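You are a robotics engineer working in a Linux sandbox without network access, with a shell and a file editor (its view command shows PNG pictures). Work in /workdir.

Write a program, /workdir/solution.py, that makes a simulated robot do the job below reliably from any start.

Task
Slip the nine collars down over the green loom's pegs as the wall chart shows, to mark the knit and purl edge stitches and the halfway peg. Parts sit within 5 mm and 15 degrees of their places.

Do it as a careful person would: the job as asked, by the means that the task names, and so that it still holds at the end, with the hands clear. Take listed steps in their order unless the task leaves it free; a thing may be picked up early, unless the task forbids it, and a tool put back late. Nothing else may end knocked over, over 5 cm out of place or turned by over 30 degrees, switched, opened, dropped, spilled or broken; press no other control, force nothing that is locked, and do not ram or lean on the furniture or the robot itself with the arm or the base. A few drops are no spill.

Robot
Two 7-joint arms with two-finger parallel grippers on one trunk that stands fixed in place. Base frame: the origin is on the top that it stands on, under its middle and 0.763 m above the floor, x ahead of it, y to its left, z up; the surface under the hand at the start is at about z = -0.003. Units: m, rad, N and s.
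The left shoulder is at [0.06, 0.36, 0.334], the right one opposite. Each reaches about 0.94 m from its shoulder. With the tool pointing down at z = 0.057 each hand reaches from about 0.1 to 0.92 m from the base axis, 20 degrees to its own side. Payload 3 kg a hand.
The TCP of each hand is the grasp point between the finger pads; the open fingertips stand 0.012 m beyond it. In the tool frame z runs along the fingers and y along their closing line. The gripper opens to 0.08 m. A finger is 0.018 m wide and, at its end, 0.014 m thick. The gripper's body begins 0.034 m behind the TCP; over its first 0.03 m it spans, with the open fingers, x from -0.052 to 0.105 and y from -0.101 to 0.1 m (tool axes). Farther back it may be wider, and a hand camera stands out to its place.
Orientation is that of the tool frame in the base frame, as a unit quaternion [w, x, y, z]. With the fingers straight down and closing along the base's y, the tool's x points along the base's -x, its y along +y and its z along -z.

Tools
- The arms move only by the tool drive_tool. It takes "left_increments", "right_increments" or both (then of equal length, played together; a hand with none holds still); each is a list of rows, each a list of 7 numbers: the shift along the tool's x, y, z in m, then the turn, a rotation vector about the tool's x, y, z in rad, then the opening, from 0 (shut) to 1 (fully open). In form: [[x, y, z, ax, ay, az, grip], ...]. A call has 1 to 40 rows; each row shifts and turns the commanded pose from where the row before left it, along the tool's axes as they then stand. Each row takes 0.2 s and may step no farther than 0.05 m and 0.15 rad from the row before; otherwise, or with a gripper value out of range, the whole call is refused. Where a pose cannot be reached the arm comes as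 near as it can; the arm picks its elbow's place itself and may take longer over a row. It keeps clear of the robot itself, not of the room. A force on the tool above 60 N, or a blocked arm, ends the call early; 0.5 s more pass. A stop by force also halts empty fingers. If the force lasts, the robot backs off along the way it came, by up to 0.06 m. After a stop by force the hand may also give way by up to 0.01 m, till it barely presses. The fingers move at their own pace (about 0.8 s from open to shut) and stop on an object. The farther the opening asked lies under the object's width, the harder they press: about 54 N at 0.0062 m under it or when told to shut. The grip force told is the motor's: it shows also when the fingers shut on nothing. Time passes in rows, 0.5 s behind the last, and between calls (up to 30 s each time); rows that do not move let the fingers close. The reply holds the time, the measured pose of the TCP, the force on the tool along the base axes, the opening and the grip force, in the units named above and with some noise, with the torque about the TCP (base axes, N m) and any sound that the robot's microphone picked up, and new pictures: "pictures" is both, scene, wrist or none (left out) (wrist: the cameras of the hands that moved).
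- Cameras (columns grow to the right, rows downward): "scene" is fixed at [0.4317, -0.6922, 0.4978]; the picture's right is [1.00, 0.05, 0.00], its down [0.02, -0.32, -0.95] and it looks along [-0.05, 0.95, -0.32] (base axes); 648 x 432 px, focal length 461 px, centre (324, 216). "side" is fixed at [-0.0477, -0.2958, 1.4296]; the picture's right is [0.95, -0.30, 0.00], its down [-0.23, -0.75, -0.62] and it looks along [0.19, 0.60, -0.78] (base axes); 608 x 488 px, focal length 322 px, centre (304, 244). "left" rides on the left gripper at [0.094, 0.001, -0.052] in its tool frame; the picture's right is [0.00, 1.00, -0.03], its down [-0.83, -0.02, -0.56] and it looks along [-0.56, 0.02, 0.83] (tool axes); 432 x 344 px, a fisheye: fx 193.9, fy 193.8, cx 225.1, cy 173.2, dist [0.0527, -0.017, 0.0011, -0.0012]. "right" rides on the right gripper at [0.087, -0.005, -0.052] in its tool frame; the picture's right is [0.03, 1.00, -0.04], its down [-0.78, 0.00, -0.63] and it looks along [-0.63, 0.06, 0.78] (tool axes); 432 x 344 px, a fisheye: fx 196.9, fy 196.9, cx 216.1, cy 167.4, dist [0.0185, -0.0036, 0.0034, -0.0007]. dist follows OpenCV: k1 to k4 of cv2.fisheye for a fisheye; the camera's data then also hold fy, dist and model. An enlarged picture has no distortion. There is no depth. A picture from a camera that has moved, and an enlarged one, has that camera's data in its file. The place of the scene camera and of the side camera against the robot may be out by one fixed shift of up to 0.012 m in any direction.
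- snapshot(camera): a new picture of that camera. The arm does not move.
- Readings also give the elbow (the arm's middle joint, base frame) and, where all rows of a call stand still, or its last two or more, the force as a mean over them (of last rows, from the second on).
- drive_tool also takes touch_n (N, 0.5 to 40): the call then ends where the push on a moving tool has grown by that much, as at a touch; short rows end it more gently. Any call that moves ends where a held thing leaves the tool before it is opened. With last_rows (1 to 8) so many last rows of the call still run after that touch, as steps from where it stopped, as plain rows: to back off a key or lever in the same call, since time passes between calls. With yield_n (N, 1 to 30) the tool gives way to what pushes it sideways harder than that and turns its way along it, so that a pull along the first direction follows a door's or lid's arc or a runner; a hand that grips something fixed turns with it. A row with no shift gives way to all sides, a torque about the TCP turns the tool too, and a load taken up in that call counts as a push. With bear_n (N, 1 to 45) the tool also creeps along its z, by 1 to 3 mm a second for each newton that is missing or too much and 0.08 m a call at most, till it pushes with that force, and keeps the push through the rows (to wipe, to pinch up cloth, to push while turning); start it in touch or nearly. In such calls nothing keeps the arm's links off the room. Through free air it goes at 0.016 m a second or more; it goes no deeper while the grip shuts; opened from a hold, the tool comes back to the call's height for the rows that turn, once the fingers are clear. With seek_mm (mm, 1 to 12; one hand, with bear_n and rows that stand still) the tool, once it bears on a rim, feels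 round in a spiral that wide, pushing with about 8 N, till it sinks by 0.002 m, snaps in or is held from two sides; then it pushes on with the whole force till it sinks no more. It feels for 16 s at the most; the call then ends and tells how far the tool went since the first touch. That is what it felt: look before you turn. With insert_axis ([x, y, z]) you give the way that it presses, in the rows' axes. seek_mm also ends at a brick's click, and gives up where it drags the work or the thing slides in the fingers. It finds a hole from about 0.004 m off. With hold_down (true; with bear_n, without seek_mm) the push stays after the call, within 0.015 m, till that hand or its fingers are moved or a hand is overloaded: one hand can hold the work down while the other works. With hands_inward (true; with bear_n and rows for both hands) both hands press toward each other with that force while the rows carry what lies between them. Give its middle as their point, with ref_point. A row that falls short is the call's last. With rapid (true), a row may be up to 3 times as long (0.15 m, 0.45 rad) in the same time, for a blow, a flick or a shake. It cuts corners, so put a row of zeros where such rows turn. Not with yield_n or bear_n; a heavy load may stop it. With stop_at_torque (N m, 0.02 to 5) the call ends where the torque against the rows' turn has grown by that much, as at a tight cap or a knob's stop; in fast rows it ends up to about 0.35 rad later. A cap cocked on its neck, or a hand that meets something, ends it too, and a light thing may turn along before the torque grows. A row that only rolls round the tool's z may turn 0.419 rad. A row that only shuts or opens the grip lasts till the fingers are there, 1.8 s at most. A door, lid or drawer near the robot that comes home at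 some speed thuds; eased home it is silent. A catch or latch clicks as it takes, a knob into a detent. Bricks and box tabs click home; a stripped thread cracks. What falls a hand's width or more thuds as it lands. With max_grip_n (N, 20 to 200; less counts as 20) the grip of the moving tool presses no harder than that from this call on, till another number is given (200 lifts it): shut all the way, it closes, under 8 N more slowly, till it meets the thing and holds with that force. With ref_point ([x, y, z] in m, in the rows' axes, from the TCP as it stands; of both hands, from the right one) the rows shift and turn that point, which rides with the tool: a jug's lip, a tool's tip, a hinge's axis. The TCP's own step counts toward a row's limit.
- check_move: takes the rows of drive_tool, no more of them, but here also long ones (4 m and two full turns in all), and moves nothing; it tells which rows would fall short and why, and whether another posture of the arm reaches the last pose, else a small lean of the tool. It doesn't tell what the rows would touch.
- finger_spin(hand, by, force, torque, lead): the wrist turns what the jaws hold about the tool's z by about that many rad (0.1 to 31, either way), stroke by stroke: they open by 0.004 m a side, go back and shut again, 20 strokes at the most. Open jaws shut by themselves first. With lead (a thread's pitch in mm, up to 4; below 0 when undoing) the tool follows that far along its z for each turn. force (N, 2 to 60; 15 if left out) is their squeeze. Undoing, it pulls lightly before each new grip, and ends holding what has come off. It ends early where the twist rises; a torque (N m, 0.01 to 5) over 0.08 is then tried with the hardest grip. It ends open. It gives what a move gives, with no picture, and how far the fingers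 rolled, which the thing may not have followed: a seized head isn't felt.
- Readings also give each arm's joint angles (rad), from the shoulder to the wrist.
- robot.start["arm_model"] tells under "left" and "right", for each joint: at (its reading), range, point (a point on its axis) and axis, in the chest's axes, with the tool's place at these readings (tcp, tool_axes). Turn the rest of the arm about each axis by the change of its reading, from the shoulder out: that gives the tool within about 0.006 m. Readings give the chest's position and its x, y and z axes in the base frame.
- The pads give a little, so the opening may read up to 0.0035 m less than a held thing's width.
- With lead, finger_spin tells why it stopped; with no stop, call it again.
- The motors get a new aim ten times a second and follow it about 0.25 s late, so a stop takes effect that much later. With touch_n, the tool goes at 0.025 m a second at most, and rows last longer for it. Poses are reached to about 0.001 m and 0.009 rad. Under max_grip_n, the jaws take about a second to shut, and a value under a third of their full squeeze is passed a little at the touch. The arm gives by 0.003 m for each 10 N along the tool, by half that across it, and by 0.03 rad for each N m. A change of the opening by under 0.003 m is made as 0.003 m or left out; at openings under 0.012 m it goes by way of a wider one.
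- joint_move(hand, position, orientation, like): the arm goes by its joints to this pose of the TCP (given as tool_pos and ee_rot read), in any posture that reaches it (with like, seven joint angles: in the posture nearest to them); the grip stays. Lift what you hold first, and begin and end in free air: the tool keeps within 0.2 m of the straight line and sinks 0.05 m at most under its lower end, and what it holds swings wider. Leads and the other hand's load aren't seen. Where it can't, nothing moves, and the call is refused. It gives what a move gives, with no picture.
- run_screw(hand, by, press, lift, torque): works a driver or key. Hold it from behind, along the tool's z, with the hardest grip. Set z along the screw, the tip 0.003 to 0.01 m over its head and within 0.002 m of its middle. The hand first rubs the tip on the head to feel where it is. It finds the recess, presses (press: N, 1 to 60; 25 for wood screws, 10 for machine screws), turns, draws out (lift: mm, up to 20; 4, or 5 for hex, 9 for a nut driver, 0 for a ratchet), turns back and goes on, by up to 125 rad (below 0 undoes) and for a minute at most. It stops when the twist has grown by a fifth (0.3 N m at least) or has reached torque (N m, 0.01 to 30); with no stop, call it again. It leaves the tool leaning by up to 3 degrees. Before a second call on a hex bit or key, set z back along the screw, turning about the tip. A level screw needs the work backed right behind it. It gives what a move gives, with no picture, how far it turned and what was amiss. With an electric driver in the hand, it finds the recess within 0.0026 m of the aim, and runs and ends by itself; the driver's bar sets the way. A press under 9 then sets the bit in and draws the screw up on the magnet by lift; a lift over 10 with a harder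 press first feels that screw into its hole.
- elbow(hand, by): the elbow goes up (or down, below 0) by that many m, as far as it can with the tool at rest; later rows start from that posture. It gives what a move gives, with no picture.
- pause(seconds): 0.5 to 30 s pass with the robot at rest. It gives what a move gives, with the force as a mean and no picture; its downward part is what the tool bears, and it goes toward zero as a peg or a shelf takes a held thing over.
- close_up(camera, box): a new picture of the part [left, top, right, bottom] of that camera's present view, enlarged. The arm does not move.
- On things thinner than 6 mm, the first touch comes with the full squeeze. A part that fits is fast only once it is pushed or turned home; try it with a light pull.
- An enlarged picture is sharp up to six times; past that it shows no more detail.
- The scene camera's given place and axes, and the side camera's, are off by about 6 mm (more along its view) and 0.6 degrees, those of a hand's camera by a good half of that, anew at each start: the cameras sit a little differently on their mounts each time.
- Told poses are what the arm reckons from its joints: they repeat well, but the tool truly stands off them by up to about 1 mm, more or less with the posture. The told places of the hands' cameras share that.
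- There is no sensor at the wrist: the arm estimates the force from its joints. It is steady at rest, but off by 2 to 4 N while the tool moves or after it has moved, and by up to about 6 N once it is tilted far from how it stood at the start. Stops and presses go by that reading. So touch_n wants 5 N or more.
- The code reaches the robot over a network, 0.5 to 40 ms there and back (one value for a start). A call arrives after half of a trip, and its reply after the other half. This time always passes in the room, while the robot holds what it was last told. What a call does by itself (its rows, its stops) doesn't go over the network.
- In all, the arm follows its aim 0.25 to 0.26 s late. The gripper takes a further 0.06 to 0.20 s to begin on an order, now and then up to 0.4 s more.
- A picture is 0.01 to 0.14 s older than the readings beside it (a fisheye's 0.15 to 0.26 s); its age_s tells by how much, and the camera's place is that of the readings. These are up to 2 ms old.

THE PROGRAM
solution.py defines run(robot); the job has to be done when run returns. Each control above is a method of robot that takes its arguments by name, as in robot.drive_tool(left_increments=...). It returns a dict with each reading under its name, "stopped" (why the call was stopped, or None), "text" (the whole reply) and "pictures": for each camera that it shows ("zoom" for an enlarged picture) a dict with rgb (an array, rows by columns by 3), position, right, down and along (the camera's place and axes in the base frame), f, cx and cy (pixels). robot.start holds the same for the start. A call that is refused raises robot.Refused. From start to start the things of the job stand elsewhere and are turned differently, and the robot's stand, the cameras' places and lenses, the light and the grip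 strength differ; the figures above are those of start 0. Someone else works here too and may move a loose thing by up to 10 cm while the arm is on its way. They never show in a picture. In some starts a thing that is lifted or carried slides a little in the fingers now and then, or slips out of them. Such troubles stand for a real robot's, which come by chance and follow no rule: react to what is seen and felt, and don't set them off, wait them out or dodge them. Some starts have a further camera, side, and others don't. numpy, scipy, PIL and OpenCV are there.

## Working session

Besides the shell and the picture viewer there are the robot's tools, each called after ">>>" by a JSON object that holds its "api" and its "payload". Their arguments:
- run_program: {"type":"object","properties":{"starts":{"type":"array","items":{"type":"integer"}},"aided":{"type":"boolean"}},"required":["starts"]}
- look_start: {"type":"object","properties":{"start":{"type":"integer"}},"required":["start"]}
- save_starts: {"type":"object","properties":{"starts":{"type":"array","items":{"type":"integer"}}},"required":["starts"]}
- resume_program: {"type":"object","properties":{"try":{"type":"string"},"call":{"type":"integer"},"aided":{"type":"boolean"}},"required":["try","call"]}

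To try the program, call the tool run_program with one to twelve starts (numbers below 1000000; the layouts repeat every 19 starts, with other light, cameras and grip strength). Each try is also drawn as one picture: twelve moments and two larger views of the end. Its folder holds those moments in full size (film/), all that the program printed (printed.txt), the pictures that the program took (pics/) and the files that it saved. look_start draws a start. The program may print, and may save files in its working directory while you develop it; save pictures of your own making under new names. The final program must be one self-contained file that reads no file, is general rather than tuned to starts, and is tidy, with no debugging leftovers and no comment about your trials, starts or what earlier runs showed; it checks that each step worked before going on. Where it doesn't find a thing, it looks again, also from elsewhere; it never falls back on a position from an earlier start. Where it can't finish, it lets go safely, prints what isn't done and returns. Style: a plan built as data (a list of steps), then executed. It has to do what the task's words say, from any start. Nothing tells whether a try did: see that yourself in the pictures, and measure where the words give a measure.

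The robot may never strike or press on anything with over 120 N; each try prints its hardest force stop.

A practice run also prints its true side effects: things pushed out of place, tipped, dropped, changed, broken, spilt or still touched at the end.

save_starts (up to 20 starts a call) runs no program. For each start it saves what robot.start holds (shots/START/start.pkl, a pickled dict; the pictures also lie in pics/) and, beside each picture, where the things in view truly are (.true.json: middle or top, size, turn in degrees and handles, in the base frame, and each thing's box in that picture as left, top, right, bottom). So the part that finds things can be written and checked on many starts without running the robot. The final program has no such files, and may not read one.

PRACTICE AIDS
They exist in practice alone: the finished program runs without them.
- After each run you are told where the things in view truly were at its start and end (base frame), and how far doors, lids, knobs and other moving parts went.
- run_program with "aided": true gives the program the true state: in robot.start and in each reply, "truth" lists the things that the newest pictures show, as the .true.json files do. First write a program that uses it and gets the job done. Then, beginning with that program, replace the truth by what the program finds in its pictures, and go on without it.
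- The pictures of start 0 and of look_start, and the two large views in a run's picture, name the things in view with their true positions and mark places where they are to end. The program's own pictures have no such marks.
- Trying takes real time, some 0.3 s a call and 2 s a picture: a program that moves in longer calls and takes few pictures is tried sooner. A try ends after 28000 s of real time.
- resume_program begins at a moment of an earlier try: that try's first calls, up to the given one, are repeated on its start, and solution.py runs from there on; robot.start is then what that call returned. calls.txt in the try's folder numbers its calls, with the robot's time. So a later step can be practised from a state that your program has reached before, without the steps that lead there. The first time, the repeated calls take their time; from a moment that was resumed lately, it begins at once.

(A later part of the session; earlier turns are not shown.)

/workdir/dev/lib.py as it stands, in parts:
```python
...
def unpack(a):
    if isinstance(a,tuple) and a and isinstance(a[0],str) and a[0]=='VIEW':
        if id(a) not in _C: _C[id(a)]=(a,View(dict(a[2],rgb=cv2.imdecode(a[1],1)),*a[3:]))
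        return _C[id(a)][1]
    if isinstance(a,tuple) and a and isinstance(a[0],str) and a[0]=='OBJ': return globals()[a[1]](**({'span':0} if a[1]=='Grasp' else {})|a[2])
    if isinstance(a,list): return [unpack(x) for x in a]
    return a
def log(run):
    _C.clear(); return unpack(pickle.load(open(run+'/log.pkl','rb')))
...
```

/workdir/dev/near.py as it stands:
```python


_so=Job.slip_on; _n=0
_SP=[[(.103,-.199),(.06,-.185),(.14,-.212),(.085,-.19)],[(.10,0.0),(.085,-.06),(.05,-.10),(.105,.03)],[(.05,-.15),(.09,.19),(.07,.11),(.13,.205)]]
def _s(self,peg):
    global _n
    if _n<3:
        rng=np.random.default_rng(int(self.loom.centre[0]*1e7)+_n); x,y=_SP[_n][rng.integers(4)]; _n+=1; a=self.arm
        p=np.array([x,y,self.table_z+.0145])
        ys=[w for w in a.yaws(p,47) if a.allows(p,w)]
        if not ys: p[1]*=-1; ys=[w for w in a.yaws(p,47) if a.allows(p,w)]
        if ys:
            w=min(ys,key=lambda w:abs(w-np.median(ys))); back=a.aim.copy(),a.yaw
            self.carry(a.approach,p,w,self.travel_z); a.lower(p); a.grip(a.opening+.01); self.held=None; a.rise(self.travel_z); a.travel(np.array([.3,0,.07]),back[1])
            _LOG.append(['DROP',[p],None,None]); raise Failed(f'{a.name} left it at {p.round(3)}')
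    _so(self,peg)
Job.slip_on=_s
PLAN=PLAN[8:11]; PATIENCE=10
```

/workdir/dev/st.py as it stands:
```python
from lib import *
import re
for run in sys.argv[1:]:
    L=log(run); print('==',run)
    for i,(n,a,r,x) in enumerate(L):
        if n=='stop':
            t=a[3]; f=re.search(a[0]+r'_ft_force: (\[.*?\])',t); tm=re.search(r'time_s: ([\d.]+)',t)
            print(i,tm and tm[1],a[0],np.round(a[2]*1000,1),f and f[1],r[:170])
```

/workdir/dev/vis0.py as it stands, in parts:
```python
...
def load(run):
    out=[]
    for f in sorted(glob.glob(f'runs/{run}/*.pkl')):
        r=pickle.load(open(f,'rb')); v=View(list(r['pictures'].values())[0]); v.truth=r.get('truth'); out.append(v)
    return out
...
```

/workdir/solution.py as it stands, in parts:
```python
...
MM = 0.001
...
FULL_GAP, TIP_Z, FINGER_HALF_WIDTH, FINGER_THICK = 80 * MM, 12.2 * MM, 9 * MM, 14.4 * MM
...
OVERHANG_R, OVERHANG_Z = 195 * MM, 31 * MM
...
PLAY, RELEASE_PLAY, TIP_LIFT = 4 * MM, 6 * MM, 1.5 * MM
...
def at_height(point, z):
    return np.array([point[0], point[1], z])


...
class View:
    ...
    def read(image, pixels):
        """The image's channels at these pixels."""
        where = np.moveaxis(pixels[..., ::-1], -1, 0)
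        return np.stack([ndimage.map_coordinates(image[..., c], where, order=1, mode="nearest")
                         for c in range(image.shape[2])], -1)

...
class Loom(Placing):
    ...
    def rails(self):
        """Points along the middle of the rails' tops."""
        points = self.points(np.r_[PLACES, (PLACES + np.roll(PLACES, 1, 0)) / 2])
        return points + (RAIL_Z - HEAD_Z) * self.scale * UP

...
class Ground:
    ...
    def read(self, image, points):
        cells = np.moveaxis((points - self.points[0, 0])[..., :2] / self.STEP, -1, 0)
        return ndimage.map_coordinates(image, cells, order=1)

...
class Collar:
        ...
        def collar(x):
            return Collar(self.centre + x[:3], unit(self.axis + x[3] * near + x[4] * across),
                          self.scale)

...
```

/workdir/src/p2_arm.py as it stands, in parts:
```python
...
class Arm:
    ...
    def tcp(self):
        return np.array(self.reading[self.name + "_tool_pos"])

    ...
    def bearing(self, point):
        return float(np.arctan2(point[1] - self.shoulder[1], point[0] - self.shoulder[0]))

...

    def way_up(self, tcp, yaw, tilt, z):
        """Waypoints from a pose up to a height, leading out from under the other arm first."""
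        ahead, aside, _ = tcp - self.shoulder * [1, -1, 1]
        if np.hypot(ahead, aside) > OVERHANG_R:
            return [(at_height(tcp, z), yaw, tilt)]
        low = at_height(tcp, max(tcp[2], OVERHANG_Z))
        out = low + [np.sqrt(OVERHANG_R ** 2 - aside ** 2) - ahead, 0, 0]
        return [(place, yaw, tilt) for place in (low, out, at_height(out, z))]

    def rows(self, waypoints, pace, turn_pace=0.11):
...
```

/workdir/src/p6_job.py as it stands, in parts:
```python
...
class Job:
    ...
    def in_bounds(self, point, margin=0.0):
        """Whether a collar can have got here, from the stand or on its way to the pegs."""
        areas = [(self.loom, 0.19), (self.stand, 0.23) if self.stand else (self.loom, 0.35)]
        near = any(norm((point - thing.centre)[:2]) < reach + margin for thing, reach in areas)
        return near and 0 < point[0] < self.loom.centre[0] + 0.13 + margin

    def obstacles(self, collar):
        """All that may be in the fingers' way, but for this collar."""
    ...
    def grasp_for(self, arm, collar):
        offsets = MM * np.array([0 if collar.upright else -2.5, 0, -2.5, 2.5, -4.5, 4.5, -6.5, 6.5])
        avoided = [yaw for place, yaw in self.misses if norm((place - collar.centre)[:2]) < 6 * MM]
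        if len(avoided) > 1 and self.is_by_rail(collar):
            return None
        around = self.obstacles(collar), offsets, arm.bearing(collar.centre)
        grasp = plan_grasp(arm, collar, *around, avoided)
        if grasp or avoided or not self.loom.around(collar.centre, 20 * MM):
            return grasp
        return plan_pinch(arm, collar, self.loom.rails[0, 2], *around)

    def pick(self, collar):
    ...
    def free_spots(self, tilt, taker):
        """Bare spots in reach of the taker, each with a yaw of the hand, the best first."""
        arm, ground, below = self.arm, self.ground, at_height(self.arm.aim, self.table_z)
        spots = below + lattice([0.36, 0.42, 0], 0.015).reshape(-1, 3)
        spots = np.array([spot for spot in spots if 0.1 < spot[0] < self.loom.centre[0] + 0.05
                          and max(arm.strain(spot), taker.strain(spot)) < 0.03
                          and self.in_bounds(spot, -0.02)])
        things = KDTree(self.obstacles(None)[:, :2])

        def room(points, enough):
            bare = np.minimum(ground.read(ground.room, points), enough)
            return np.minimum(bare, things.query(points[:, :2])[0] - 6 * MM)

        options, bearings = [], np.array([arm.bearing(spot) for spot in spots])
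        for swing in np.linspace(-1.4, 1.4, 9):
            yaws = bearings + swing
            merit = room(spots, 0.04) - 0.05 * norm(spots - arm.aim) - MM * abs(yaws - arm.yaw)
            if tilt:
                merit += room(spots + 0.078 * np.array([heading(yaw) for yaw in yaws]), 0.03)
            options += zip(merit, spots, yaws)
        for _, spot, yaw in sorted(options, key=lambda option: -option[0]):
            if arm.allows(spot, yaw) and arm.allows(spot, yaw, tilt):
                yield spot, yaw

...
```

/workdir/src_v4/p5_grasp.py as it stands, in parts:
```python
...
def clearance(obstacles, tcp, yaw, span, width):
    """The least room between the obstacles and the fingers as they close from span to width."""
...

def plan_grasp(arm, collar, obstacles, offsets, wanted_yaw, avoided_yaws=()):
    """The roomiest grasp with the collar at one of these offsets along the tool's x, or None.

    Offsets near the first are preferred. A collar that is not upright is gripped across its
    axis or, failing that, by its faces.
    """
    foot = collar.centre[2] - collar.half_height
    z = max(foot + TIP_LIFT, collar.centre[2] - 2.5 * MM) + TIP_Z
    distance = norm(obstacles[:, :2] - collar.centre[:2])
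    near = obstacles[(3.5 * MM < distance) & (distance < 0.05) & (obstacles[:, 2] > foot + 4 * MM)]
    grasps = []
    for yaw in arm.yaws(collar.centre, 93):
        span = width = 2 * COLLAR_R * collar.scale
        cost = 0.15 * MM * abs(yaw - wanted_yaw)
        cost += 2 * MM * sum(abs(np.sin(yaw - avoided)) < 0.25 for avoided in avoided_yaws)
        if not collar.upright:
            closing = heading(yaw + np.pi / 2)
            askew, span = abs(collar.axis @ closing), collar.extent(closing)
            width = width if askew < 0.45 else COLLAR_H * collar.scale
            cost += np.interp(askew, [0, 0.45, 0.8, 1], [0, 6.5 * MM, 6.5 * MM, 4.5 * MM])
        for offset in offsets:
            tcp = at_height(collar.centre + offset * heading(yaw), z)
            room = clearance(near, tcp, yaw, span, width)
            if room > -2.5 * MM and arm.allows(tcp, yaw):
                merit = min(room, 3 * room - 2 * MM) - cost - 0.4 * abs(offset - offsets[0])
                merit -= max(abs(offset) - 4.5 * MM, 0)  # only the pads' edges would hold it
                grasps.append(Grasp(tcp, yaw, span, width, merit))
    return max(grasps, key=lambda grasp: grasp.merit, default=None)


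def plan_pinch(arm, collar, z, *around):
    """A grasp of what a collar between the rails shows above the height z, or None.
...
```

```bash
cd /workdir && for s in 0 3 6 8 17; do echo == $s; cat runs/072_start$s/printed.txt | cut -c1-220 | head -40; done; python3 - <<'E'
import json,glob
f=sorted(glob.glob('shots/0/pics/*.true.json'))
print(f)
d=json.load(open(f[0]))
print(type(d), str(d)[:1500])
E
```

```text
== 0
Setback (halfway collar on peg 69): right left it at [0.14  0.212 0.01 ]
Setback (halfway collar on peg 69): right left it at [0.1   0.    0.011]
Setback (halfway collar on peg 69): right left it at [0.09 0.19 0.01]
Setback (halfway collar on peg 69): the fingers do not feel the collar
Setback (halfway collar on peg 69): no loose orange collar is in sight and in reach
Setback (halfway collar on peg 69): no loose orange collar is in sight and in reach
Setback (halfway collar on peg 69): no loose orange collar is in sight and in reach
Setback (halfway collar on peg 69): no loose orange collar is in sight and in reach
Setback (halfway collar on peg 69): no loose orange collar is in sight and in reach
Setback (halfway collar on peg 69): no loose orange collar is in sight and in reach
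Setback (halfway collar on peg 69): no loose orange collar is in sight and in reach
Setback (halfway collar on peg 69): no loose orange collar is in sight and in reach
Not done: halfway collar on peg 69
== 3
Setback (halfway collar on peg 69): the arm fell short
Setback (halfway collar on peg 69): left left it at [ 0.05 -0.1   0.01]
Setback (halfway collar on peg 69): left left it at [ 0.13  -0.205  0.01 ]
All nine collars are down on their pegs.
== 6
Setback (halfway collar on peg 69): right left it at [0.103 0.199 0.011]
Setback (halfway collar on peg 69): right left it at [0.105 0.03  0.01 ]
Setback (halfway collar on peg 69): the collar does not show between the fingers
Setback (halfway collar on peg 69): right left it at [0.13  0.205 0.011]
All nine collars are down on their pegs.
== 8
Setback (halfway collar on peg 69): left left it at [ 0.103 -0.199  0.004]
Setback (halfway collar on peg 69): the fingers met something beside the collar
Setback (halfway collar on peg 69): the fingers met something beside the collar
Setback (halfway collar on peg 69): left left it at [ 0.05  -0.1    0.004]
Setback (halfway collar on peg 69): left left it at [ 0.07  -0.11   0.004]
All nine collars are down on their pegs.
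== 17
Setback (halfway collar on peg 69): left left it at [ 0.14  -0.212  0.004]
Setback (halfway collar on peg 69): left left it at [0.1   0.    0.004]
Setback (halfway collar on peg 69): left left it at [ 0.07  -0.11   0.004]
All nine collars are down on their pegs.
['shots/0/pics/000_left.true.json', 'shots/0/pics/000_right.true.json', 'shots/0/pics/000_scene.true.json', 'shots/0/pics/000_side.true.json']
<class 'dict'> {'time_s': 0.0, 'things': [{'name': 'serpentine knitting loom', 'centre': [0.339, 0.183, 0.013], 'size': [0.516, 0.269, 0.033], 'yaw': -81.0, 'tilt': 0, 'foot_top_z': [-0.003, 0.029], 'box': [18, -26, 200, 151]}, {'name': 'knit peg collar', 'centre': [0.226, 0.078, 0.012], 'size': [0.011, 0.011, 0.008], 'yaw': 89.0, 'tilt': 0, 'foot_top_z': [0.008, 0.016], 'box': [40, 34, 49, 44]}, {'name': 'purl peg collar', 'centre': [0.147, 0.13, 0.0], 'size': [0.011, 0.011, 0.008], 'yaw': -6.0, 'tilt': 0, 'foot_top_z': [-0.003, 0.004], 'box': [56, -5, 68, 6]}, {'name': 'knit peg collar', 'centre': [0.222, 0.029, 0.012], 'size': [0.011, 0.011, 0.008], 'yaw': -7.0, 'tilt': 0, 'foot_top_z': [0.008, 0.016], 'box': [27, 39, 36, 49]}, {'name': 'purl peg collar', 'centre': [0.184, 0.086, 0.012], 'size': [0.011, 0.011, 0.008], 'yaw': 100.0, 'tilt': 0, 'foot_top_z': [0.008, 0.016], 'box': [40, 15, 51, 27]}, {'name': 'knit peg collar', 'centre': [0.194, 0.048, 0.012], 'size': [0.011, 0.011, 0.008], 'yaw': 84.0, 'tilt': 0, 'foot_top_z': [0.008, 0.016], 'box': [31, 25, 41, 36]}, {'name': 'purl peg collar', 'centre': [0.229, 0.002, 0.012], 'size': [0.011, 0.011, 0.008], 'yaw': -58.0, 'tilt': 0, 'foot_top_z': [0.008, 0.016], 'box': [22, 45, 30, 55]}, {'name': 'knit peg collar', 'centre': [0.186, -0.049, 0.0], 'size': [0.011, 0.011, 0.008], 'yaw': -114.0, 'tilt': 0, 'foot_top_z':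 [-0.003, 0.004]}, {'name': 'purl peg collar', 'centre': [0.173, -0.02, 0.0], 'size': [0.011, 0.011, 0.008], 'yaw': 167.0, 'ti
```

```bash
cd /workdir && python3 - <<'E'
import json,glob,numpy as np
for s in sorted(map(int,[p.split('/')[-1] for p in glob.glob('shots/*')])):
    th={}
    for f in glob.glob(f'shots/{s}/pics/*.true.json'):
        for t in json.load(open(f))['things']: th[(t['name'],tuple(t['centre']))]=t
    st=[t for t in th.values() if 'stand' in t['name']][0]
    lo=[t for t in th.values() if 'serpentine' in t['name']][0]
    a=np.radians(st['yaw']); R=np.array([[np.cos(a),-np.sin(a)],[np.sin(a),np.cos(a)]])
    cs=np.array([st['centre'][:2]+R@(np.array(st['size'][:2])/2*k) for k in [(1,1),(1,-1),(-1,1),(-1,-1)]])
    col=np.array([t['centre'] for t in th.values() if 'collar' in t['name'] and 'stand' not in t['name']])
    d=lambda P,y:np.hypot(P[:,0]-.06,P[:,1]-y).min()
    print(s,'loom',lo['centre'][:2],'z',lo['foot_top_z'][0],'stand',st['centre'][:2],'corner L/R %.3f %.3f'%(d(cs,.36),d(cs,-.36)),'collar L/R %.3f %.3f'%(d(col,.36),d(col,-.36)))
E
```

```text
Traceback (most recent call last):
  File "<stdin>", line 6, in <module>
IndexError: list index out of range
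```

```bash
cd /workdir && python3 dev/brief.py runs/072_start0 runs/072_start6 runs/072_start8 runs/072_start17 2>&1 | cut -c1-260; cat dev/wrap.py
```

```text
== runs/072_start0 (233, 422)
0 survey 
14 o (204,-13,12) mer2.1 lo0.3,0 g9.8:10.0/2 STOP  the held thing left the mh-.0,.1,.85 lo0.4,0/2N DROP [140. 212.] 
23 survey 
46 o (139,216,1) mer3.0 lo2.0,0 g9.8:10.0/2 mh.2,.1,.92 lo0.3,1/2N DROP [100.   0.] 
54 survey 
74 o (97,0,-0) mer3.8 lo0.1,-0 STOP  the force on the tool c g9.8:9.7/3 mh-.6,.0,.95 lo0.5,1/3N DROP [ 90. 190.] 
83 survey 
106 o (90,190,0) mer4.0 [F] lo0.4,1 g9.8:10.0/0! g9.5:10.0/0! g9.7:10.0/0! g9.1:8.1/0! 
117 survey 
144 survey 
171 survey 
200 survey 
227 survey 
254 survey 
281 survey 
308 survey 
== runs/072_start6 (194, 42)
0 survey 
14 o (190,85,12) mer4.0 lo0.2,1 g9.6:9.8/2 mh.7,.0,.92 lo0.9,0/2N DROP [103. 199.] 
22 survey 
36 o (102,199,1) mer4.0 lo0.5,-0 g9.6:7.9/20! g9.2:8.2/21 mh.7,.1,.93 lo0.5,0/21N DROP [105.  30.] 
46 survey 
60 o (106,30,2) mer3.8 [F] lo0.3,0 g9.6:10.1/2 mh1.5,.0,.33 DOWN0.0 lo0.3,0 
68 survey 
83 o (105,30,1) mer3.8 lo0.2,-0 g9.6:7.9/19! g9.2:7.7/21! g9.4:7.9/20! g8.8:7.7/21 mh.3,.0,.95 lo0.5,0/22N DROP [130. 205.] 
97 survey 
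111 o (131,205,0) mer4.0 lo0.7,0 g9.6:7.9/19! g9.2:7.9/21 mh-.1,.0,.95 >69 mh-.3,.0,.87 dr1.2 lo0.4,-0/3N  4:0.4 
== runs/072_start8 (194, 90)
0 survey 
14 o (186,38,7) mer4.0 lo0.2,1 g10.2:10.5/3 mh.5,.0,.94 lo2.2,1/2N DROP [ 103. -199.] 
22 survey 
43 o (105,-200,-6) mer4.0 [F] lo2.0,6 STOP  the force on the tool c 
47 survey 
61 o (106,-200,-6) mer4.0 [F] lo2.5,6 STOP  the force on the tool c 
65 survey 
79 o (106,-200,-5) mer3.9 lo2.7,-0 g10.2:10.5/2 mh.7,.0,.93 lo0.2,0/2N DROP [  50. -100.] 
87 survey 
108 o (49,-98,-7) mer3.7 lo0.7,1 g10.2:10.5/2 mh-.9,.0,.99 lo0.4,-0/3N DROP [  70. -110.] 
116 survey 
137 o (70,-110,-6) mer3.7 lo0.7,-0 g10.2:10.5/1 mh-.8,.0,.99 >69 mh-.8,.0,.93 dr0.0 lo0.2,0/3N  1:0.5 
== runs/072_start17 (194, 78)
0 survey 
14 o (233,-77,7) mer2.9 lo0.4,-0 g11.2:12.0/3 mh-.4,.0,.97 lo0.2,1/4N DROP [ 140. -212.] 
22 survey 
43 o (141,-212,-5) mer4.0 lo0.3,0 g11.2:11.6/1 mh-.6,.0,.99 lo0.4,1/1N DROP [100.   0.] 
51 survey 
71 o (101,-1,-5) mer3.8 lo0.2,1 g11.2:11.6/2 mh-.1,.0,.93 lo0.5,1/3N DROP [  70. -110.] 
79 survey 
99 o (70,-111,-5) mer3.7 lo0.6,0 g11.2:11.6/3 mh-.3,.0,.96 >69 mh-.3,.1,.82 dr1.3 lo0.3,-1/7N  2:0.5 


import pickle as _pk
_LOG=[]; _V={}
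def _pack(a):
    if isinstance(a,View):
        if not hasattr(a,'_p'):
            p={k:v for k,v in a.picture.items() if k!='rgb'}
            a._p=('VIEW',cv2.imencode('.png',a.rgb)[1],p,a.place,a.axes,a.tcp,a.tool)
        return a._p
    if isinstance(a,(Collar,Placing,Grasp)): return ('OBJ',type(a).__name__,dict(vars(a)))
    if isinstance(a,(list,tuple)): return [_pack(x) for x in a]
    if isinstance(a,(Arm,Job)): return getattr(a,'name','job')
    if isinstance(a,np.ndarray): return a.copy()
    return a
def _hook(owner,name,extra=None):
    f=owner[name] if isinstance(owner,dict) else getattr(owner,name)
    def g(*a,**k):
        if name=='measure_collar' and len(a[0])==1: return f(*a,**k)
        if name=='drift' and a[2][1]==5*MM: return f(*a,**k)
        e=[name,_pack(a),'FAILED',None]; _LOG.append(e)
        try: r=f(*a,**k)
        except Failed as x: e[2]='FAILED '+str(x); raise
        e[2]=_pack(r); e[3]=extra and extra(*a); return r
    if isinstance(owner,dict): owner[name]=g
    else: setattr(owner,name,g)
for _n in 'find_loom find_stand measure_pegs find_collars measure_collar colour_on measure_hold drift hangs_on_pad'.split(): _hook(globals(),_n)
_st=lambda a,*_:(a.gap,a.reading[a.name+'_gripper_force'],a.reading['time_s'],a.tcp,a.yaw,a.tilt,a.reading.get(a.name+'_joint angles'))
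for _n in 'lower grip'.split(): _hook(Arm,_n,_st)
for _n in 'pick slip_on set_down survey park grasp_for move_loom'.split(): _hook(Job,_n)
_fo=Arm.follow
def _f(self,w,*a,**k):
    r=_fo(self,w,*a,**k)
    if r: _LOG.append(['stop',[self.name,w[-1],self.tcp,self.reading['text']],str(r),None])
    return r
Arm.follow=_f
PATIENCE=7; ROUNDS=2
_run=run
def run(robot):
    try: _run(robot)
    finally:
        import resource; u=resource.getrusage(resource.RUSAGE_SELF); _LOG.append(['usage',[],(u.ru_maxrss//1024,round(u.ru_utime)),None]); _pk.dump(_LOG,open('log.pkl','wb'))
```

```bash
cd /workdir && python3 - <<'E'
import json,glob,numpy as np
names=set()
for s in sorted(map(int,[p.split('/')[-1] for p in glob.glob('shots/*')])):
    th={}
    for f in glob.glob(f'shots/{s}/pics/*.true.json'):
        for t in json.load(open(f))['things']: th[(t['name'],tuple(t['centre']))]=t; names.add(t['name'])
    lo=[t for t in th.values() if 'serpentine' in t['name']][0]
    col=np.array([t['centre'] for t in th.values() if t['name'].endswith('collar')])
    d=lambda P,y:np.hypot(P[:,0]-.06,P[:,1]-y).min()
    print(s,'loom',lo['centre'][:2],'z',lo['foot_top_z'][0],len(col),'collar x %.3f..%.3f y %.3f..%.3f'%(col[:,0].min(),col[:,0].max(),col[:,1].min(),col[:,1].max()),'to base L/R %.3f %.3f'%(d(col,.36),d(col,-.36)))
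print(names)
E
python3 dev/st.py runs/072_start0 runs/072_start8 runs/072_start3
```

```text
0 loom [0.339, 0.183] z -0.003 9 collar x 0.147..0.229 y -0.049..0.130 to base L/R 0.246 0.336
1 loom [0.416, 0.113] z -0.005 2 collar x 0.277..0.285 y -0.040..-0.005 to base L/R 0.429 0.387
2 loom [0.354, 0.109] z -0.003 9 collar x 0.202..0.254 y -0.115..0.046 to base L/R 0.347 0.295
== runs/072_start0
18 56.4 right [203.4 -16.6  30.8] [-0.3, -0.1, -0.4] stopped in row 1 (right hand): the held thing left the tool; the commanded pose is now the measured one
77 304.9 right [97.1  0.3  9. ] [0.1, -0.8, 1.0] stopped in row 24 (right hand): the force on the tool changed by as much as was asked; the commanded pose now lies on the row's line, as far along as the tool got
== runs/072_start8
46 171.3 left [ 107.2 -199.7    9.7] [1.8, 0.6, -0.3] stopped in row 16 (left hand): the force on the tool changed by as much as was asked; the commanded pose now lies on the row's line, as far along as the tool got
64 243.2 left [ 108.7 -201.8   10. ] [1.0, -1.7, 2.0] stopped in row 16 (left hand): the force on the tool changed by as much as was asked; the commanded pose now lies on the row's line, as far along as the tool got
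== runs/072_start3
19 64.3 left [ 108.3 -198.6   31.5] [1.6, 1.8, -0.2] the arm fell shortTraceback (most recent call last):
  File "<stdin>", line 10, in <module>
IndexError: too many indices for array: array is 1-dimensional, but 2 were indexed
```

```bash
cd /workdir && cat dev/lib.py && cat > dev/standpos.py <<'E'
from lib import *
import collections
seen=collections.Counter()
for f in sorted(glob.glob('runs/*/log.pkl'),reverse=True):
    s=int(f.split('start')[1].split('/')[0])
    if s<19 and seen[s%19]>=1 or seen[s%19]>=4: continue
    try: L=log(f[:-8])
    except Exception as e: continue
    st=[r for n,a,r,x in L if n=='find_stand' and r and not isinstance(r,str)]
    arms={a[0] for n,a,r,x in L if n=='grip'}
    if not st: continue
    seen[s%19]+=1
    t=st[0].top
    d=lambda y:np.hypot(t[:,0]-.06,t[:,1]-y).min()
    print(s%19,s,arms,'stand',st[0].centre.round(3),'to L %.3f to R %.3f'%(d(.36),d(-.36)))
E
timeout 550 python3 dev/standpos.py | sort -n | cut -c1-110
```

```text
import glob,pickle,sys,time
for _f in sorted(glob.glob('/workdir/src/p*.py')): exec(compile(open(_f).read(),_f,'exec'))
from vis0 import save
np.set_printoptions(precision=2,suppress=True,linewidth=170)
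def datas():
    out={}
    for f in sorted(glob.glob('/workdir/runs/*/data.pkl')): out[int(f.split('start')[1].split('/')[0])]=f
    for s in sorted(out): yield s,pickle.load(open(out[s],'rb'))
def views(D,k): return [View(*a) for a in D[k]]
def draw(v,pts,im=None,col=(255,0,0)):
    im=v.rgb.copy() if im is None else im
    for u in np.rint(v.project(pts)).astype(int):
        if 0<=u[0]<im.shape[1] and 0<=u[1]<im.shape[0]: im[u[1],u[0]]=col
    return im
_C={}
def unpack(a):
    if isinstance(a,tuple) and a and isinstance(a[0],str) and a[0]=='VIEW':
        if id(a) not in _C: _C[id(a)]=(a,View(dict(a[2],rgb=cv2.imdecode(a[1],1)),*a[3:]))
        return _C[id(a)][1]
    if isinstance(a,tuple) and a and isinstance(a[0],str) and a[0]=='OBJ': return globals()[a[1]](**({'span':0} if a[1]=='Grasp' else {})|a[2])
    if isinstance(a,list): return [unpack(x) for x in a]
    return a
def log(run):
    _C.clear(); return unpack(pickle.load(open(run+'/log.pkl','rb')))
def br(v): return np.clip(255*(v.rgb/255.)**.6*1.1,0,255).astype(np.uint8)
def dr(v,p,im,col=(0,255,255)):
    for u in v.project(p): cv2.circle(im,tuple(int(round(a)) for a in u),1,col,-1)
    return im
def cs(c): return c and f'{(c.colour or "-")[0]}{np.round(c.centre*1000,1)} t{np.degrees(np.arccos(min(1,abs(c.axis[2])))):.0f} m{c.match:.2f}'
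0 0 {'right'} stand [0.21 0.03 0.01] to L 0.281 to R 0.336
0 38 {'right'} stand [0.21 0.03 0.01] to L 0.281 to R 0.334
1 1 {'right', 'left'} stand [ 0.26 -0.02  0.01] to L 0.342 to R 0.316
1 39 {'left'} stand [ 0.26 -0.02  0.01] to L 0.342 to R 0.317
2 2 {'right', 'left'} stand [ 0.24 -0.03  0.01] to L 0.337 to R 0.288
2 21 {'left'} stand [ 0.24 -0.03  0.01] to L 0.337 to R 0.287
3 22 {'left'} stand [ 0.23 -0.08  0.01] to L 0.385 to R 0.250
3 3 {'left'} stand [ 0.23 -0.07  0.01] to L 0.384 to R 0.251
4 23 {'left'} stand [ 0.19 -0.03  0.01] to L 0.319 to R 0.265
4 4 {'left'} stand [ 0.19 -0.03  0.01] to L 0.319 to R 0.264
4 42 {'left'} stand [ 0.19 -0.03  0.01] to L 0.319 to R 0.266
5 24 {'left'} stand [ 0.23 -0.07  0.01] to L 0.387 to R 0.259
5 5 {'left'} stand [ 0.23 -0.07  0.01] to L 0.386 to R 0.259
6 25 {'right'} stand [0.18 0.1  0.01] to L 0.206 to R 0.390
6 6 {'right'} stand [0.17 0.1  0.01] to L 0.206 to R 0.389
7 45 {'right'} stand [0.24 0.08 0.01] to L 0.253 to R 0.389
7 7 {'right'} stand [0.24 0.07 0.01] to L 0.254 to R 0.388
8 27 {'left'} stand [ 0.21 -0.04  0.  ] to L 0.336 to R 0.270
8 8 {'left'} stand [ 0.21 -0.04  0.  ] to L 0.336 to R 0.269
9 47 {'right'} stand [0.22 0.12 0.  ] to L 0.192 to R 0.418
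9 9 {'right'} stand [0.22 0.12 0.  ] to L 0.190 to R 0.418
10 10 {'left'} stand [ 0.26 -0.09  0.01] to L 0.399 to R 0.250
10 124 {'left'} stand [ 0.26 -0.09  0.01] to L 0.400 to R 0.248
10 124 {'left'} stand [ 0.26 -0.09  0.01] to L 0.400 to R 0.248
10 124 {'right', 'left'} stand [ 0.26 -0.09  0.01] to L 0.400 to R 0.248
11 11 {'right'} stand [0.21 0.02 0.01] to L 0.284 to R 0.318
12 12 {'right', 'left'} stand [ 0.22 -0.05  0.01] to L 0.357 to R 0.263
12 31 {'left'} stand [ 0.22 -0.06  0.01] to L 0.360 to R 0.260
12 50 {'left'} stand [ 0.23 -0.06  0.01] to L 0.360 to R 0.260
13 13 {'right', 'left'} stand [ 0.25 -0.07  0.01] to L 0.378 to R 0.260
13 32 {'left'} stand [ 0.25 -0.06  0.01] to L 0.375 to R 0.261
14 14 {'right', 'left'} stand [0.29 0.19 0.01] to L 0.234 to R 0.514
14 33 {'right'} stand [0.29 0.19 0.01] to L 0.234 to R 0.515
15 15 {'right', 'left'} stand [ 0.25 -0.05  0.01] to L 0.363 to R 0.277
16 16 {'right', 'left'} stand [ 0.25 -0.08  0.01] to L 0.397 to R 0.263
16 54 {'left'} stand [ 0.25 -0.08  0.01] to L 0.397 to R 0.263
17 17 {'left'} stand [ 0.24 -0.04  0.  ] to L 0.348 to R 0.288
18 18 {'left'} stand [ 0.23 -0.05  0.01] to L 0.357 to R 0.271
```

```bash
cd /workdir && cat > dev/pickpos.py <<'E'
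from lib import *
n=0; zs=[]
for f in sorted(glob.glob('runs/*/log.pkl')):
    s=int(f.split('start')[1].split('/')[0])
    try: L=pickle.load(open(f,'rb'))
    except Exception as e: continue
    if any(e[0]=='DROP' for e in L): continue
    for nm,a,r,x in L:
        if nm=='pick':
            c=a[1][2]['centre']; n+=1
            d=np.hypot(c[0]-.06,.36-abs(c[1]))
            if d<.22: print(f[5:-8],s%19,(c*1000).round(),'%.3f'%d,r)
print(n)
done=set()
for f in sorted(glob.glob('runs/*/log.pkl'),reverse=True):
    s=int(f.split('start')[1].split('/')[0])
    if s%19 in done: continue
    L=pickle.load(open(f,'rb'))
    lo=[unpack(r) for nm,a,r,x in L if nm=='find_loom' and r and not isinstance(r,str)]
    if lo:
        done.add(s%19); h=lo[0].heads; d=np.hypot(h[:,0]-.06,.36-abs(h[:,1])); print(s%19,'loom nearest',(h[d.argmin()]*1000).round(),'%.3f'%d.min())
E
timeout 550 python3 dev/pickpos.py | cut -c1-130
```

```text
016_start9 9 [192. 198.   8.] 0.209 None
020_start9 9 [191. 199.   7.] 0.208 None
028_start9 9 [191. 199.   8.] 0.207 None
031_start25 6 [144. 164.  12.] 0.213 None
032_start47 9 [191. 199.   8.] 0.208 None
339
8 loom nearest [262. 295.  28.] 0.212
6 loom nearest [194. 372.  27.] 0.134
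4 loom nearest [179. 320.  31.] 0.125
3 loom nearest [251. 256.  28.] 0.218
17 loom nearest [194. 304.  31.] 0.145
0 loom nearest [190. 354.  28.] 0.130
5 loom nearest [231. 265.  28.] 0.195
13 loom nearest [296. 252.  29.] 0.259
9 loom nearest [171. 382.  31.] 0.113
2 loom nearest [206. 322.  31.] 0.151
14 loom nearest [346. 372.  27.] 0.286
10 loom nearest [202. 254.  32.] 0.177
1 loom nearest [297. 303.  29.] 0.244
7 loom nearest [217. 357.  28.] 0.157
12 loom nearest [241. 270.  29.] 0.202
16 loom nearest [317. 230.  27.] 0.288
15 loom nearest [310. 273.  30.] 0.265
18 loom nearest [218. 291.  31.] 0.172
11 loom nearest [208. 331.  33.] 0.151
```

```bash
cd /workdir && cat dev/ed.py && python3 - <<'E'
import sys; sys.path.insert(0,'dev')
def sub(f,old,new):
    t=open(f).read(); assert t.count(old)==1,(f,old,t.count(old)); open(f,'w').write(t.replace(old,new))
sub('src/p2_arm.py','''    def way_up(self, tcp, yaw, tilt, z):
        """Waypoints from a pose up to a height, leading out from under the other arm first."""
        ahead, aside, _ = tcp - self.shoulder * [1, -1, 1]
        if np.hypot(ahead, aside) > OVERHANG_R:
            return [(at_height(tcp, z), yaw, tilt)]
        low = at_height(tcp, max(tcp[2], OVERHANG_Z))
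        out = low + [np.sqrt(OVERHANG_R ** 2 - aside ** 2) - ahead, 0, 0]
        return [(place, yaw, tilt) for place in (low, out, at_height(out, z))]
''','''    def low_way(self, point):
        """The two ends of the way out from under the other arm; none if the point is not there."""
        ahead, aside, _ = point - self.shoulder * [1, -1, 1]
        if np.hypot(ahead, aside) > OVERHANG_R:
            return []
        low = at_height(point, max(point[2], OVERHANG_Z))
        return [low, low + [np.sqrt(OVERHANG_R ** 2 - aside ** 2) - ahead, 0, 0]]

    def way_up(self, tcp, yaw, tilt, z):
        """Waypoints from a pose up to a height."""
        way = self.low_way(tcp)
        return [(place, yaw, tilt) for place in (*way, at_height(way[-1] if way else tcp, z))]
''')
sub('src/p5_grasp.py','''def plan_grasp(arm, collar''','''def is_way_open(arm, grasp, obstacles):
    """Whether the fingers pass over all obstacles where they have to come in low."""
    way = arm.low_way(grasp.tcp)
    tall = obstacles[obstacles[:, 2] > OVERHANG_Z - TIP_Z - TIP_LIFT]
    return not way or all(clearance(tall, place, grasp.yaw, grasp.span, 0.0) > 0
                          for place in np.linspace(*way, 20))


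def plan_grasp(arm, collar''')
sub('src/p6_job.py','''        around = self.obstacles(collar), offsets, arm.bearing(collar.centre)
        grasp = plan_grasp(arm, collar, *around, avoided)
        if grasp or avoided or not self.loom.around(collar.centre, 20 * MM):
            return grasp
        return plan_pinch(arm, collar, self.loom.rails[0, 2], *around)
''','''        obstacles = self.obstacles(collar)
        around = obstacles, offsets, arm.bearing(collar.centre)
        grasp = plan_grasp(arm, collar, *around, avoided)
        if not grasp and not avoided and self.loom.around(collar.centre, 20 * MM):
            grasp = plan_pinch(arm, collar, self.loom.rails[0, 2], *around)
        return grasp if grasp and is_way_open(arm, grasp, obstacles) else None
''')
sub('src/p6_job.py','''                          and self.in_bounds(spot, -0.02)])
''','''                          and self.in_bounds(spot, -0.02) and not arm.low_way(spot)])
''')
E
cat src/p*.py > solution.py; awk 'length>100' solution.py; python3 -m pyflakes solution.py 2>&1 | head; python3 -c "import solution"; cat src/p*.py dev/wrap.py dev/near.py > solution.py
```

```text
def sub(path, old, new):
    s=open('/workdir/src/'+path).read()
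    assert s.count(old)==1,(path,s.count(old),old[:60])
    open('/workdir/src/'+path,'w').write(s.replace(old,new))
def block(path, start, end, new):
    s=open('/workdir/src/'+path).read()
    assert s.count(start)==1,(path,s.count(start),start)
    i=s.index(start); j=s.index(end,i+len(start)) if end else len(s)
    open('/workdir/src/'+path,'w').write(s[:i]+new+s[j:])
python3.13: No module named pyflakes
```

>>> {"api": "run_program", "payload": {"starts": [9,3,25]}}

```text
start 9: the program ran to its end; ended at 2090 s after 1271 calls; force stops 0; side effects: none; picture: runs/073_start9/film.png
truly, at the start (base frame, m): serpentine knitting loom middle [0.335, 0.245, 0.009], turned -81.0 degrees; knit peg collar middle [0.201, 0.142, 0.008], turned -64.0 degrees; purl peg collar middle [0.254, 0.071, 0.008], turned 17.0 degrees; knit peg collar middle [0.232, 0.145, 0.008], turned 128.0 degrees; purl peg collar middle [0.207, 0.054, 0.008], turned 156.0 degrees; knit peg collar middle [0.216, 0.079, 0.008], turned 124.0 degrees; purl peg collar middle [0.247, 0.105, 0.008], turned 112.0 degrees; knit peg collar middle [0.191, 0.198, 0.008], turned 121.0 degrees; purl peg collar middle [0.161, 0.162, -0.003], turned -78.0 degrees; halfway peg collar middle [0.19, 0.115, 0.008], turned 48.0 degrees; lamp key middle [0.472, -0.054, 0.004], slid to -0.0 (shut 0.0, open 0.001); bead jar lid middle [0.719, 0.003, 0.08], turned -82.0 degrees; lamp remote middle [0.475, -0.05, -0.003], turned -132.0 degrees; spot key middle [0.458, -0.07, 0.004], slid to -0.0 (shut 0.0, open 0.001); bead jar middle [0.719, 0.003, 0.037], turned -82.0 degrees; crochet hook middle [0.569, 0.191, -0.006], turned -82.0 degrees
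truly, at the end (base frame, m): serpentine knitting loom middle [0.335, 0.245, 0.009], turned -81.0 degrees; knit peg collar middle [0.201, 0.142, 0.008], turned -64.0 degrees; purl peg collar middle [0.255, 0.071, 0.008], turned 17.0 degrees; knit peg collar middle [0.232, 0.145, 0.008], turned 128.0 degrees; purl peg collar middle [0.207, 0.054, 0.008], turned 156.0 degrees; knit peg collar middle [0.216, 0.079, 0.008], turned 124.0 degrees; purl peg collar middle [0.247, 0.105, 0.008], turned 112.0 degrees; knit peg collar middle [0.191, 0.198, 0.008], turned 121.0 degrees; purl peg collar middle [0.161, 0.162, -0.003], turned -78.0 degrees; halfway peg collar middle [0.05, -0.151, -0.005], turned 152.0 degrees; crochet hook middle [0.569, 0.191, -0.006], turned -82.0 degrees; lamp remote middle [0.475, -0.05, -0.003], turned -132.0 degrees; crochet hook middle [0.623, 0.176, -0.005], turned -92.0 degrees; collar stand middle [0.22, 0.125, 0.003], turned -77.0 degrees; pencil middle [0.598, 0.315, -0.005], turned 11.0 degrees; bead jar lid middle [0.719, 0.003, 0.08], turned -82.0 degrees
truly, parts that move: lamp key slides from 0 (shut) to 1 (open) mm: -0 at the start, -0 to -0 on the way, -0 at the end; spot key slides from 0 (shut) to 1 (open) mm: -0 at the start, -0 to -0 on the way, -0 at the end; yarn scale tare button slides from 0 (shut) to 2 (open) mm: -0 at the start, -0 to -0 on the way, -0 at the end; count key slides from 0 (shut) to 1 (open) mm: -0 at the start, -0 to -0 on the way, -0 at the end; winder spindle turns from 0 (shut) to 360 (open) degrees: 0 at the start, 0 to 0 on the way, 0 at the end; reset key slides from 0 (shut) to 1 (open) mm: -0 at the start, -0 to -0 on the way, -0 at the end
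Setback (halfway collar on peg 69): right left it at [0.085 0.19  0.004]
Setback (halfway collar on peg 69): right left it at [ 0.085 -0.06   0.005]
Setback (halfway collar on peg 69): left left it at [ 0.05  -0.15   0.004]
Setback (halfway collar on peg 69): no loose orange collar is in sight and in reach
Setback (halfway collar on peg 69): no loose orange collar is in sight and in reach
Setback (halfway collar on peg 69): no loose orange collar is in sight and in reach
Setback (halfway collar on peg 69): no loose orange collar is in sight and in reach
Setback (halfway collar on peg 69): no loose orange collar is in sight and in reach
Setback (halfway collar on peg 69): no loose orange collar is in sight and in reach
Setback (halfway collar on peg 69): no loose orange collar is in sight and in reach
Setback (halfway collar on peg 69): no loose orange collar is in sight and in reach
Setback (halfway collar on peg 69): no loose orange collar is in sight and in reach
Not done: halfway collar on peg 69

start 3: the program ran to its end; ended at 710 s after 555 calls; force stops 0; side effects: none; picture: runs/073_start3/film.png
truly, at the start (base frame, m): serpentine knitting loom middle [0.376, 0.052, 0.014], turned -87.0 degrees; bead jar lid middle [0.716, -0.247, 0.086], turned -111.0 degrees; bead jar middle [0.716, -0.247, 0.044], turned -111.0 degrees; leftover yarn middle [0.645, -0.415, 0.016]; lamp key middle [0.499, -0.239, 0.01], slid to -0.0 (shut 0.0, open 0.001); spot key middle [0.482, -0.253, 0.01], slid to -0.0 (shut 0.0, open 0.001); lamp remote middle [0.502, -0.235, 0.003], turned -141.0 degrees; pencil middle [0.642, 0.059, 0.001], turned -6.0 degrees; pattern sheet middle [0.644, 0.221, -0.003], its own corners [[0.559, 0.317, -0.003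], [0.582, 0.108, -0.003], [0.729, 0.124, -0.003], [0.706, 0.333, -0.003]], 100% lying open; hook pot middle [0.697, -0.017, 0.043], turned -90.0 degrees; crochet hook middle [0.574, -0.049, 0.0], turned -107.0 degrees; winder spindle middle [0.689, -0.573, 0.077], turned to 0.0 degrees (shut 0.0, open 360.0); crochet hook middle [0.637, -0.116, 0.001], turned -83.0 degrees; notions dish middle [0.747, -0.139, 0.013], turned -87.0 degrees; knitted swatch middle [0.327, -0.424, 0.002], its own corners [[0.22, -0.334, 0.002], [0.229, -0.52, 0.003], [0.426, -0.511, 0.002], [0.417, -0.325, 0.002]], 100% lying open; yarn cake middle [0.546, -0.614, 0.024], turned 147.0 degrees
truly, at the end (base frame, m): serpentine knitting loom middle [0.376, 0.052, 0.014], turned -87.0 degrees; halfway peg collar middle [0.424, 0.101, 0.011], turned -98.0 degrees; pencil middle [0.642, 0.059, 0.001], turned -6.0 degrees; crochet hook middle [0.574, -0.049, 0.0], turned -107.0 degrees; pattern sheet middle [0.644, 0.221, -0.003], its own corners [[0.559, 0.317, -0.003], [0.582, 0.108, -0.003], [0.729, 0.124, -0.003], [0.706, 0.333, -0.003]], 100% lying open; hook pot middle [0.697, -0.017, 0.043], turned -90.0 degrees; collar stand middle [0.232, -0.075, 0.008], turned -92.0 degrees; crochet hook middle [0.637, -0.116, 0.001], turned -83.0 degrees; loom hook middle [0.275, 0.395, 0.002], turned 18.0 degrees; lamp key middle [0.499, -0.239, 0.01], slid to -0.0 (shut 0.0, open 0.001); lamp remote middle [0.502, -0.235, 0.003], turned -141.0 degrees; yarn needle middle [0.271, 0.445, -0.001], turned 7.0 degrees; yarn scale middle [0.361, -0.657, 0.006], turned -97.0 degrees; notions dish middle [0.747, -0.139, 0.013], turned -87.0 degrees; yarn scale tare button middle [0.269, -0.701, 0.016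], slid to -0.0 (shut 0.0, open 0.002)
truly, parts that move: lamp key slides from 0 (shut) to 1 (open) mm: -0 at the start, -0 to -0 on the way, -0 at the end; spot key slides from 0 (shut) to 1 (open) mm: -0 at the start, -0 to -0 on the way, -0 at the end; winder spindle turns from 0 (shut) to 360 (open) degrees: 0 at the start, 0 to 0 on the way, 0 at the end; count key slides from 0 (shut) to 1 (open) mm: -0 at the start, -0 to -0 on the way, -0 at the end; yarn scale tare button slides from 0 (shut) to 2 (open) mm: -0 at the start, -0 to -0 on the way, -0 at the end; notions box lid turns from 0 (shut) to 115 (open) degrees: -0 at the start, -0 to -0 on the way, -0 at the end
Setback (halfway collar on peg 69): left left it at [ 0.14  -0.212  0.011]
Setback (halfway collar on peg 69): left left it at [ 0.05 -0.1   0.01]
Setback (halfway collar on peg 69): left left it at [ 0.05  -0.15   0.011]
Setback (halfway collar on peg 69): the arm fell short
Setback (halfway collar on peg 69): no loose orange collar is in sight and in reach
All nine collars are down on their pegs.

start 25: the program ran to its end; ended at 452 s after 321 calls; force stops 0; side effects: none; picture: runs/073_start25/film.png
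truly, at the start (base frame, m): serpentine knitting loom middle [0.328, 0.224, 0.013], turned -86.0 degrees; knit peg collar middle [0.158, 0.095, 0.012], turned -155.0 degrees; purl peg collar middle [0.122, 0.122, 0.001], turned -5.0 degrees; knit peg collar middle [0.143, -0.004, 0.001], turned -178.0 degrees; purl peg collar middle [0.191, 0.143, 0.012], turned -95.0 degrees; knit peg collar middle [0.163, 0.066, 0.012], turned 40.0 degrees; purl peg collar middle [0.168, 0.037, 0.012], turned 136.0 degrees; knit peg collar middle [0.199, 0.045, 0.012], turned -75.0 degrees; purl peg collar middle [0.144, 0.164, 0.012], turned 84.0 degrees; halfway peg collar middle [0.19, 0.085, 0.012], turned -129.0 degrees; bead jar lid middle [0.655, -0.05, 0.086], turned -53.0 degrees; bead jar middle [0.655, -0.05, 0.044], turned -53.0 degrees; spot key middle [0.478, -0.065, 0.01], slid to -0.0 (shut 0.0, open 0.001); lamp remote middle [0.501, -0.05, 0.003], turned -149.0 degrees; crochet hook middle [0.571, 0.092, 0.001], turned -90.0 degrees; crochet hook middle [0.5, 0.109, 0.0], turned -88.0 degrees
truly, at the end (base frame, m): serpentine knitting loom middle [0.329, 0.224, 0.013], turned -86.0 degrees; knit peg collar middle [0.158, 0.096, 0.012], turned -155.0 degrees; purl peg collar middle [0.122, 0.122, 0.001], turned -5.0 degrees; knit peg collar middle [0.143, -0.004, 0.001], turned -178.0 degrees; purl peg collar middle [0.19, 0.143, 0.012], turned -95.0 degrees; knit peg collar middle [0.162, 0.066, 0.012], turned 40.0 degrees; purl peg collar middle [0.167, 0.037, 0.012], turned 136.0 degrees; knit peg collar middle [0.198, 0.045, 0.012], turned -75.0 degrees; purl peg collar middle [0.144, 0.164, 0.012], turned 84.0 degrees; halfway peg collar middle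 [0.374, 0.273, 0.011], turned -60.0 degrees; crochet hook middle [0.5, 0.109, 0.0], turned -88.0 degrees; crochet hook middle [0.571, 0.092, 0.001], turned -90.0 degrees; lamp key middle [0.497, -0.053, 0.01], slid to -0.0 (shut 0.0, open 0.001); lamp remote middle [0.501, -0.05, 0.003], turned -149.0 degrees; spot key middle [0.478, -0.065, 0.01], slid to -0.0 (shut 0.0, open 0.001); pencil middle [0.561, 0.27, 0.001], turned -9.0 degrees
truly, parts that move: spot key slides from 0 (shut) to 1 (open) mm: -0 at the start, -0 to -0 on the way, -0 at the end; lamp key slides from 0 (shut) to 1 (open) mm: -0 at the start, -0 to -0 on the way, -0 at the end; reset key slides from 0 (shut) to 1 (open) mm: -0 at the start, -0 to -0 on the way, -0 at the end
Setback (halfway collar on peg 69): right left it at [0.14  0.212 0.01 ]
Setback (halfway collar on peg 69): right left it at [0.05  0.1   0.011]
Setback (halfway collar on peg 69): right left it at [0.05  0.15  0.011]
All nine collars are down on their pegs.
```

```bash
cd /workdir && cat src/p*.py > solution.py && python3 dev/brief.py runs/073_start3 runs/073_start25 | cut -c1-200; python3 dev/st.py runs/073_start3; cat > dev/t73.py <<'E'
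from lib import *
L=log('runs/073_start9'); last=max(i for i,e in enumerate(L) if e[0]=='DROP')
k=0
for i,(n,a,r,x) in enumerate(L[last:],last):
    if n=='find_collars' and k<22:
        k+=1; print(i,(a[1]*1000).round(),[cs(c) for c in r if c.colour=='orange'])
L=log('runs/073_start3')
for i,(n,a,r,x) in enumerate(L):
    if n=='stop': print(i,a[1],a[2],a[3][:300].replace('\n',' | '))
E
python3 dev/t73.py | cut -c1-420
```

```text
== runs/073_start3 (226, 106)
0 survey 
14 o (220,-52,12) mer1.7 lo0.5,-1 g9.8:9.9/3 mh-.1,.0,.96 lo0.4,0/2N DROP [ 140. -212.] 
22 survey 
36 o (140,-212,1) mer4.0 lo0.5,-0 g9.8:10.5/4 mh-.3,.0,.98 lo0.5,0/3N DROP [  50. -100.] 
44 survey 
64 o (50,-100,-0) mer3.7 lo0.3,-0 g9.8:10.2/4 mh-.1,.0,.97 lo0.4,1/4N DROP [  50. -150.] 
72 survey 
93 o (50,-149,0) mer4.0 [F] STOP the arm fell short 
96 survey 
123 survey 
145 o (50,-149,1) mer3.9 lo0.6,2 g9.8:10.3/3 mh.3,.0,.98 >69 mh.4,.1,.86 dr0.8 lo0.3,-1/5N  1:0.4 
== runs/073_start25 (194, 53)
0 survey 
14 o (190,86,12) mer4.0 lo0.7,-0 g9.6:9.9/2 mh.8,.1,.94 lo0.3,0/2N STOP  the force on the tool c DROP [140. 212.] 
23 survey 
37 o (141,211,-0) mer4.0 lo0.7,-0 g9.6:9.6/3 mh-.3,.0,.96 lo0.8,-1/2N DROP [ 50. 100.] 
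45 survey 
65 o (50,101,1) mer3.7 lo0.1,1 g9.6:9.9/2 mh.3,.0,.98 STOP  the held thing left the lo0.9,0/2N DROP [ 50. 150.] 
74 survey 
94 o (50,150,1) mer4.0 lo0.2,1 g9.6:9.6/1 mh-.1,.0,.99 >69 mh-.1,.0,.98 dr0.8 lo1.0,0/3N  3:0.4 5:0.4 
== runs/073_start3
95 377.8 left [  99.3 -148.7   53.4] [1.2, 0.5, 1.3] the arm fell short
88 [204. 197.   0.] []
89 [240.  51.   0.] []
90 [300.  -0.   0.] []
91 [204. 197.   0.] []
92 [240.  51.   0.] []
93 [307. 146.   0.] []
94 [362. 343.   0.] []
95 [350. 232.   0.] []
96 [ 58. 161.   0.] []
97 [94. 15.  0.] []
98 [385.  87.   0.] []
99 [168. 342.   0.] []
100 [276. -95.   0.] []
101 [314. 378.   0.] []
102 [385. -59.   0.] []
104 [ 130. -131.    0.] ['o[  53.  -150.2    0. ] t11 m0.89']
106 [ 22. 306.   0.] []
107 [385. 268.   0.] []
108 [385. 414.   0.] []
114 [201. 197.  -0.] []
115 [237.  52.  -0.] []
116 [321. 376.  -0.] []
95 (array([ 0.05, -0.15,  0.05]), np.float64(-1.840573371856907), 0.0) [ 0.1  -0.15  0.05] time_s: 377.8 | left_tool_pos: [0.0993, -0.1487, 0.0534] | left_ee_rot: [0.0, 0.795, 0.607, 0.0] | left_ft_force: [1.2, 0.5, 1.3] | left_wrist_torque: [-0.02, 0.13, -0.05] | left_finger_gap: 0.0158 | left_gripper_force: 0.1 | left_joint angles: [-1.162, -0.475, 2.716, 2.323, 0.48, 0.422, -0.686] | left_elbow: [0.00
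```

```bash
cd /workdir && cat src/p*.py > solution.py && cp solution.py solution_v5.py && rm -rf src_v5 && cp -r src src_v5 && grep -nE "_LOG|pickle|open\(|truth|DROP" solution.py; awk 'length>100' solution.py | wc -l; python3 - <<'E'
import ast,collections
t=ast.parse(open('solution.py').read())
use=collections.Counter()
for n in ast.walk(t):
    if isinstance(n,ast.Name) and isinstance(n.ctx,ast.Load): use[n.id]+=1
    if isinstance(n,ast.Attribute) and isinstance(n.ctx,ast.Load): use[n.attr]+=1
d=set()
for n in ast.walk(t):
    if isinstance(n,(ast.FunctionDef,ast.ClassDef)): d.add(n.name)
    if isinstance(n,ast.Name) and isinstance(n.ctx,ast.Store): d.add(n.id)
    if isinstance(n,ast.Attribute) and isinstance(n.ctx,ast.Store): d.add(n.attr)
    if isinstance(n,ast.alias): d.add(n.asname or n.name)
print('unused:',sorted(x for x in d if not use[x]))
E
```

```text
946:def is_way_open(arm, grasp, obstacles):
1298:        return grasp if grasp and is_way_open(arm, grasp, obstacles) else None
0
unused: ['_', '__init__', 'run']
```

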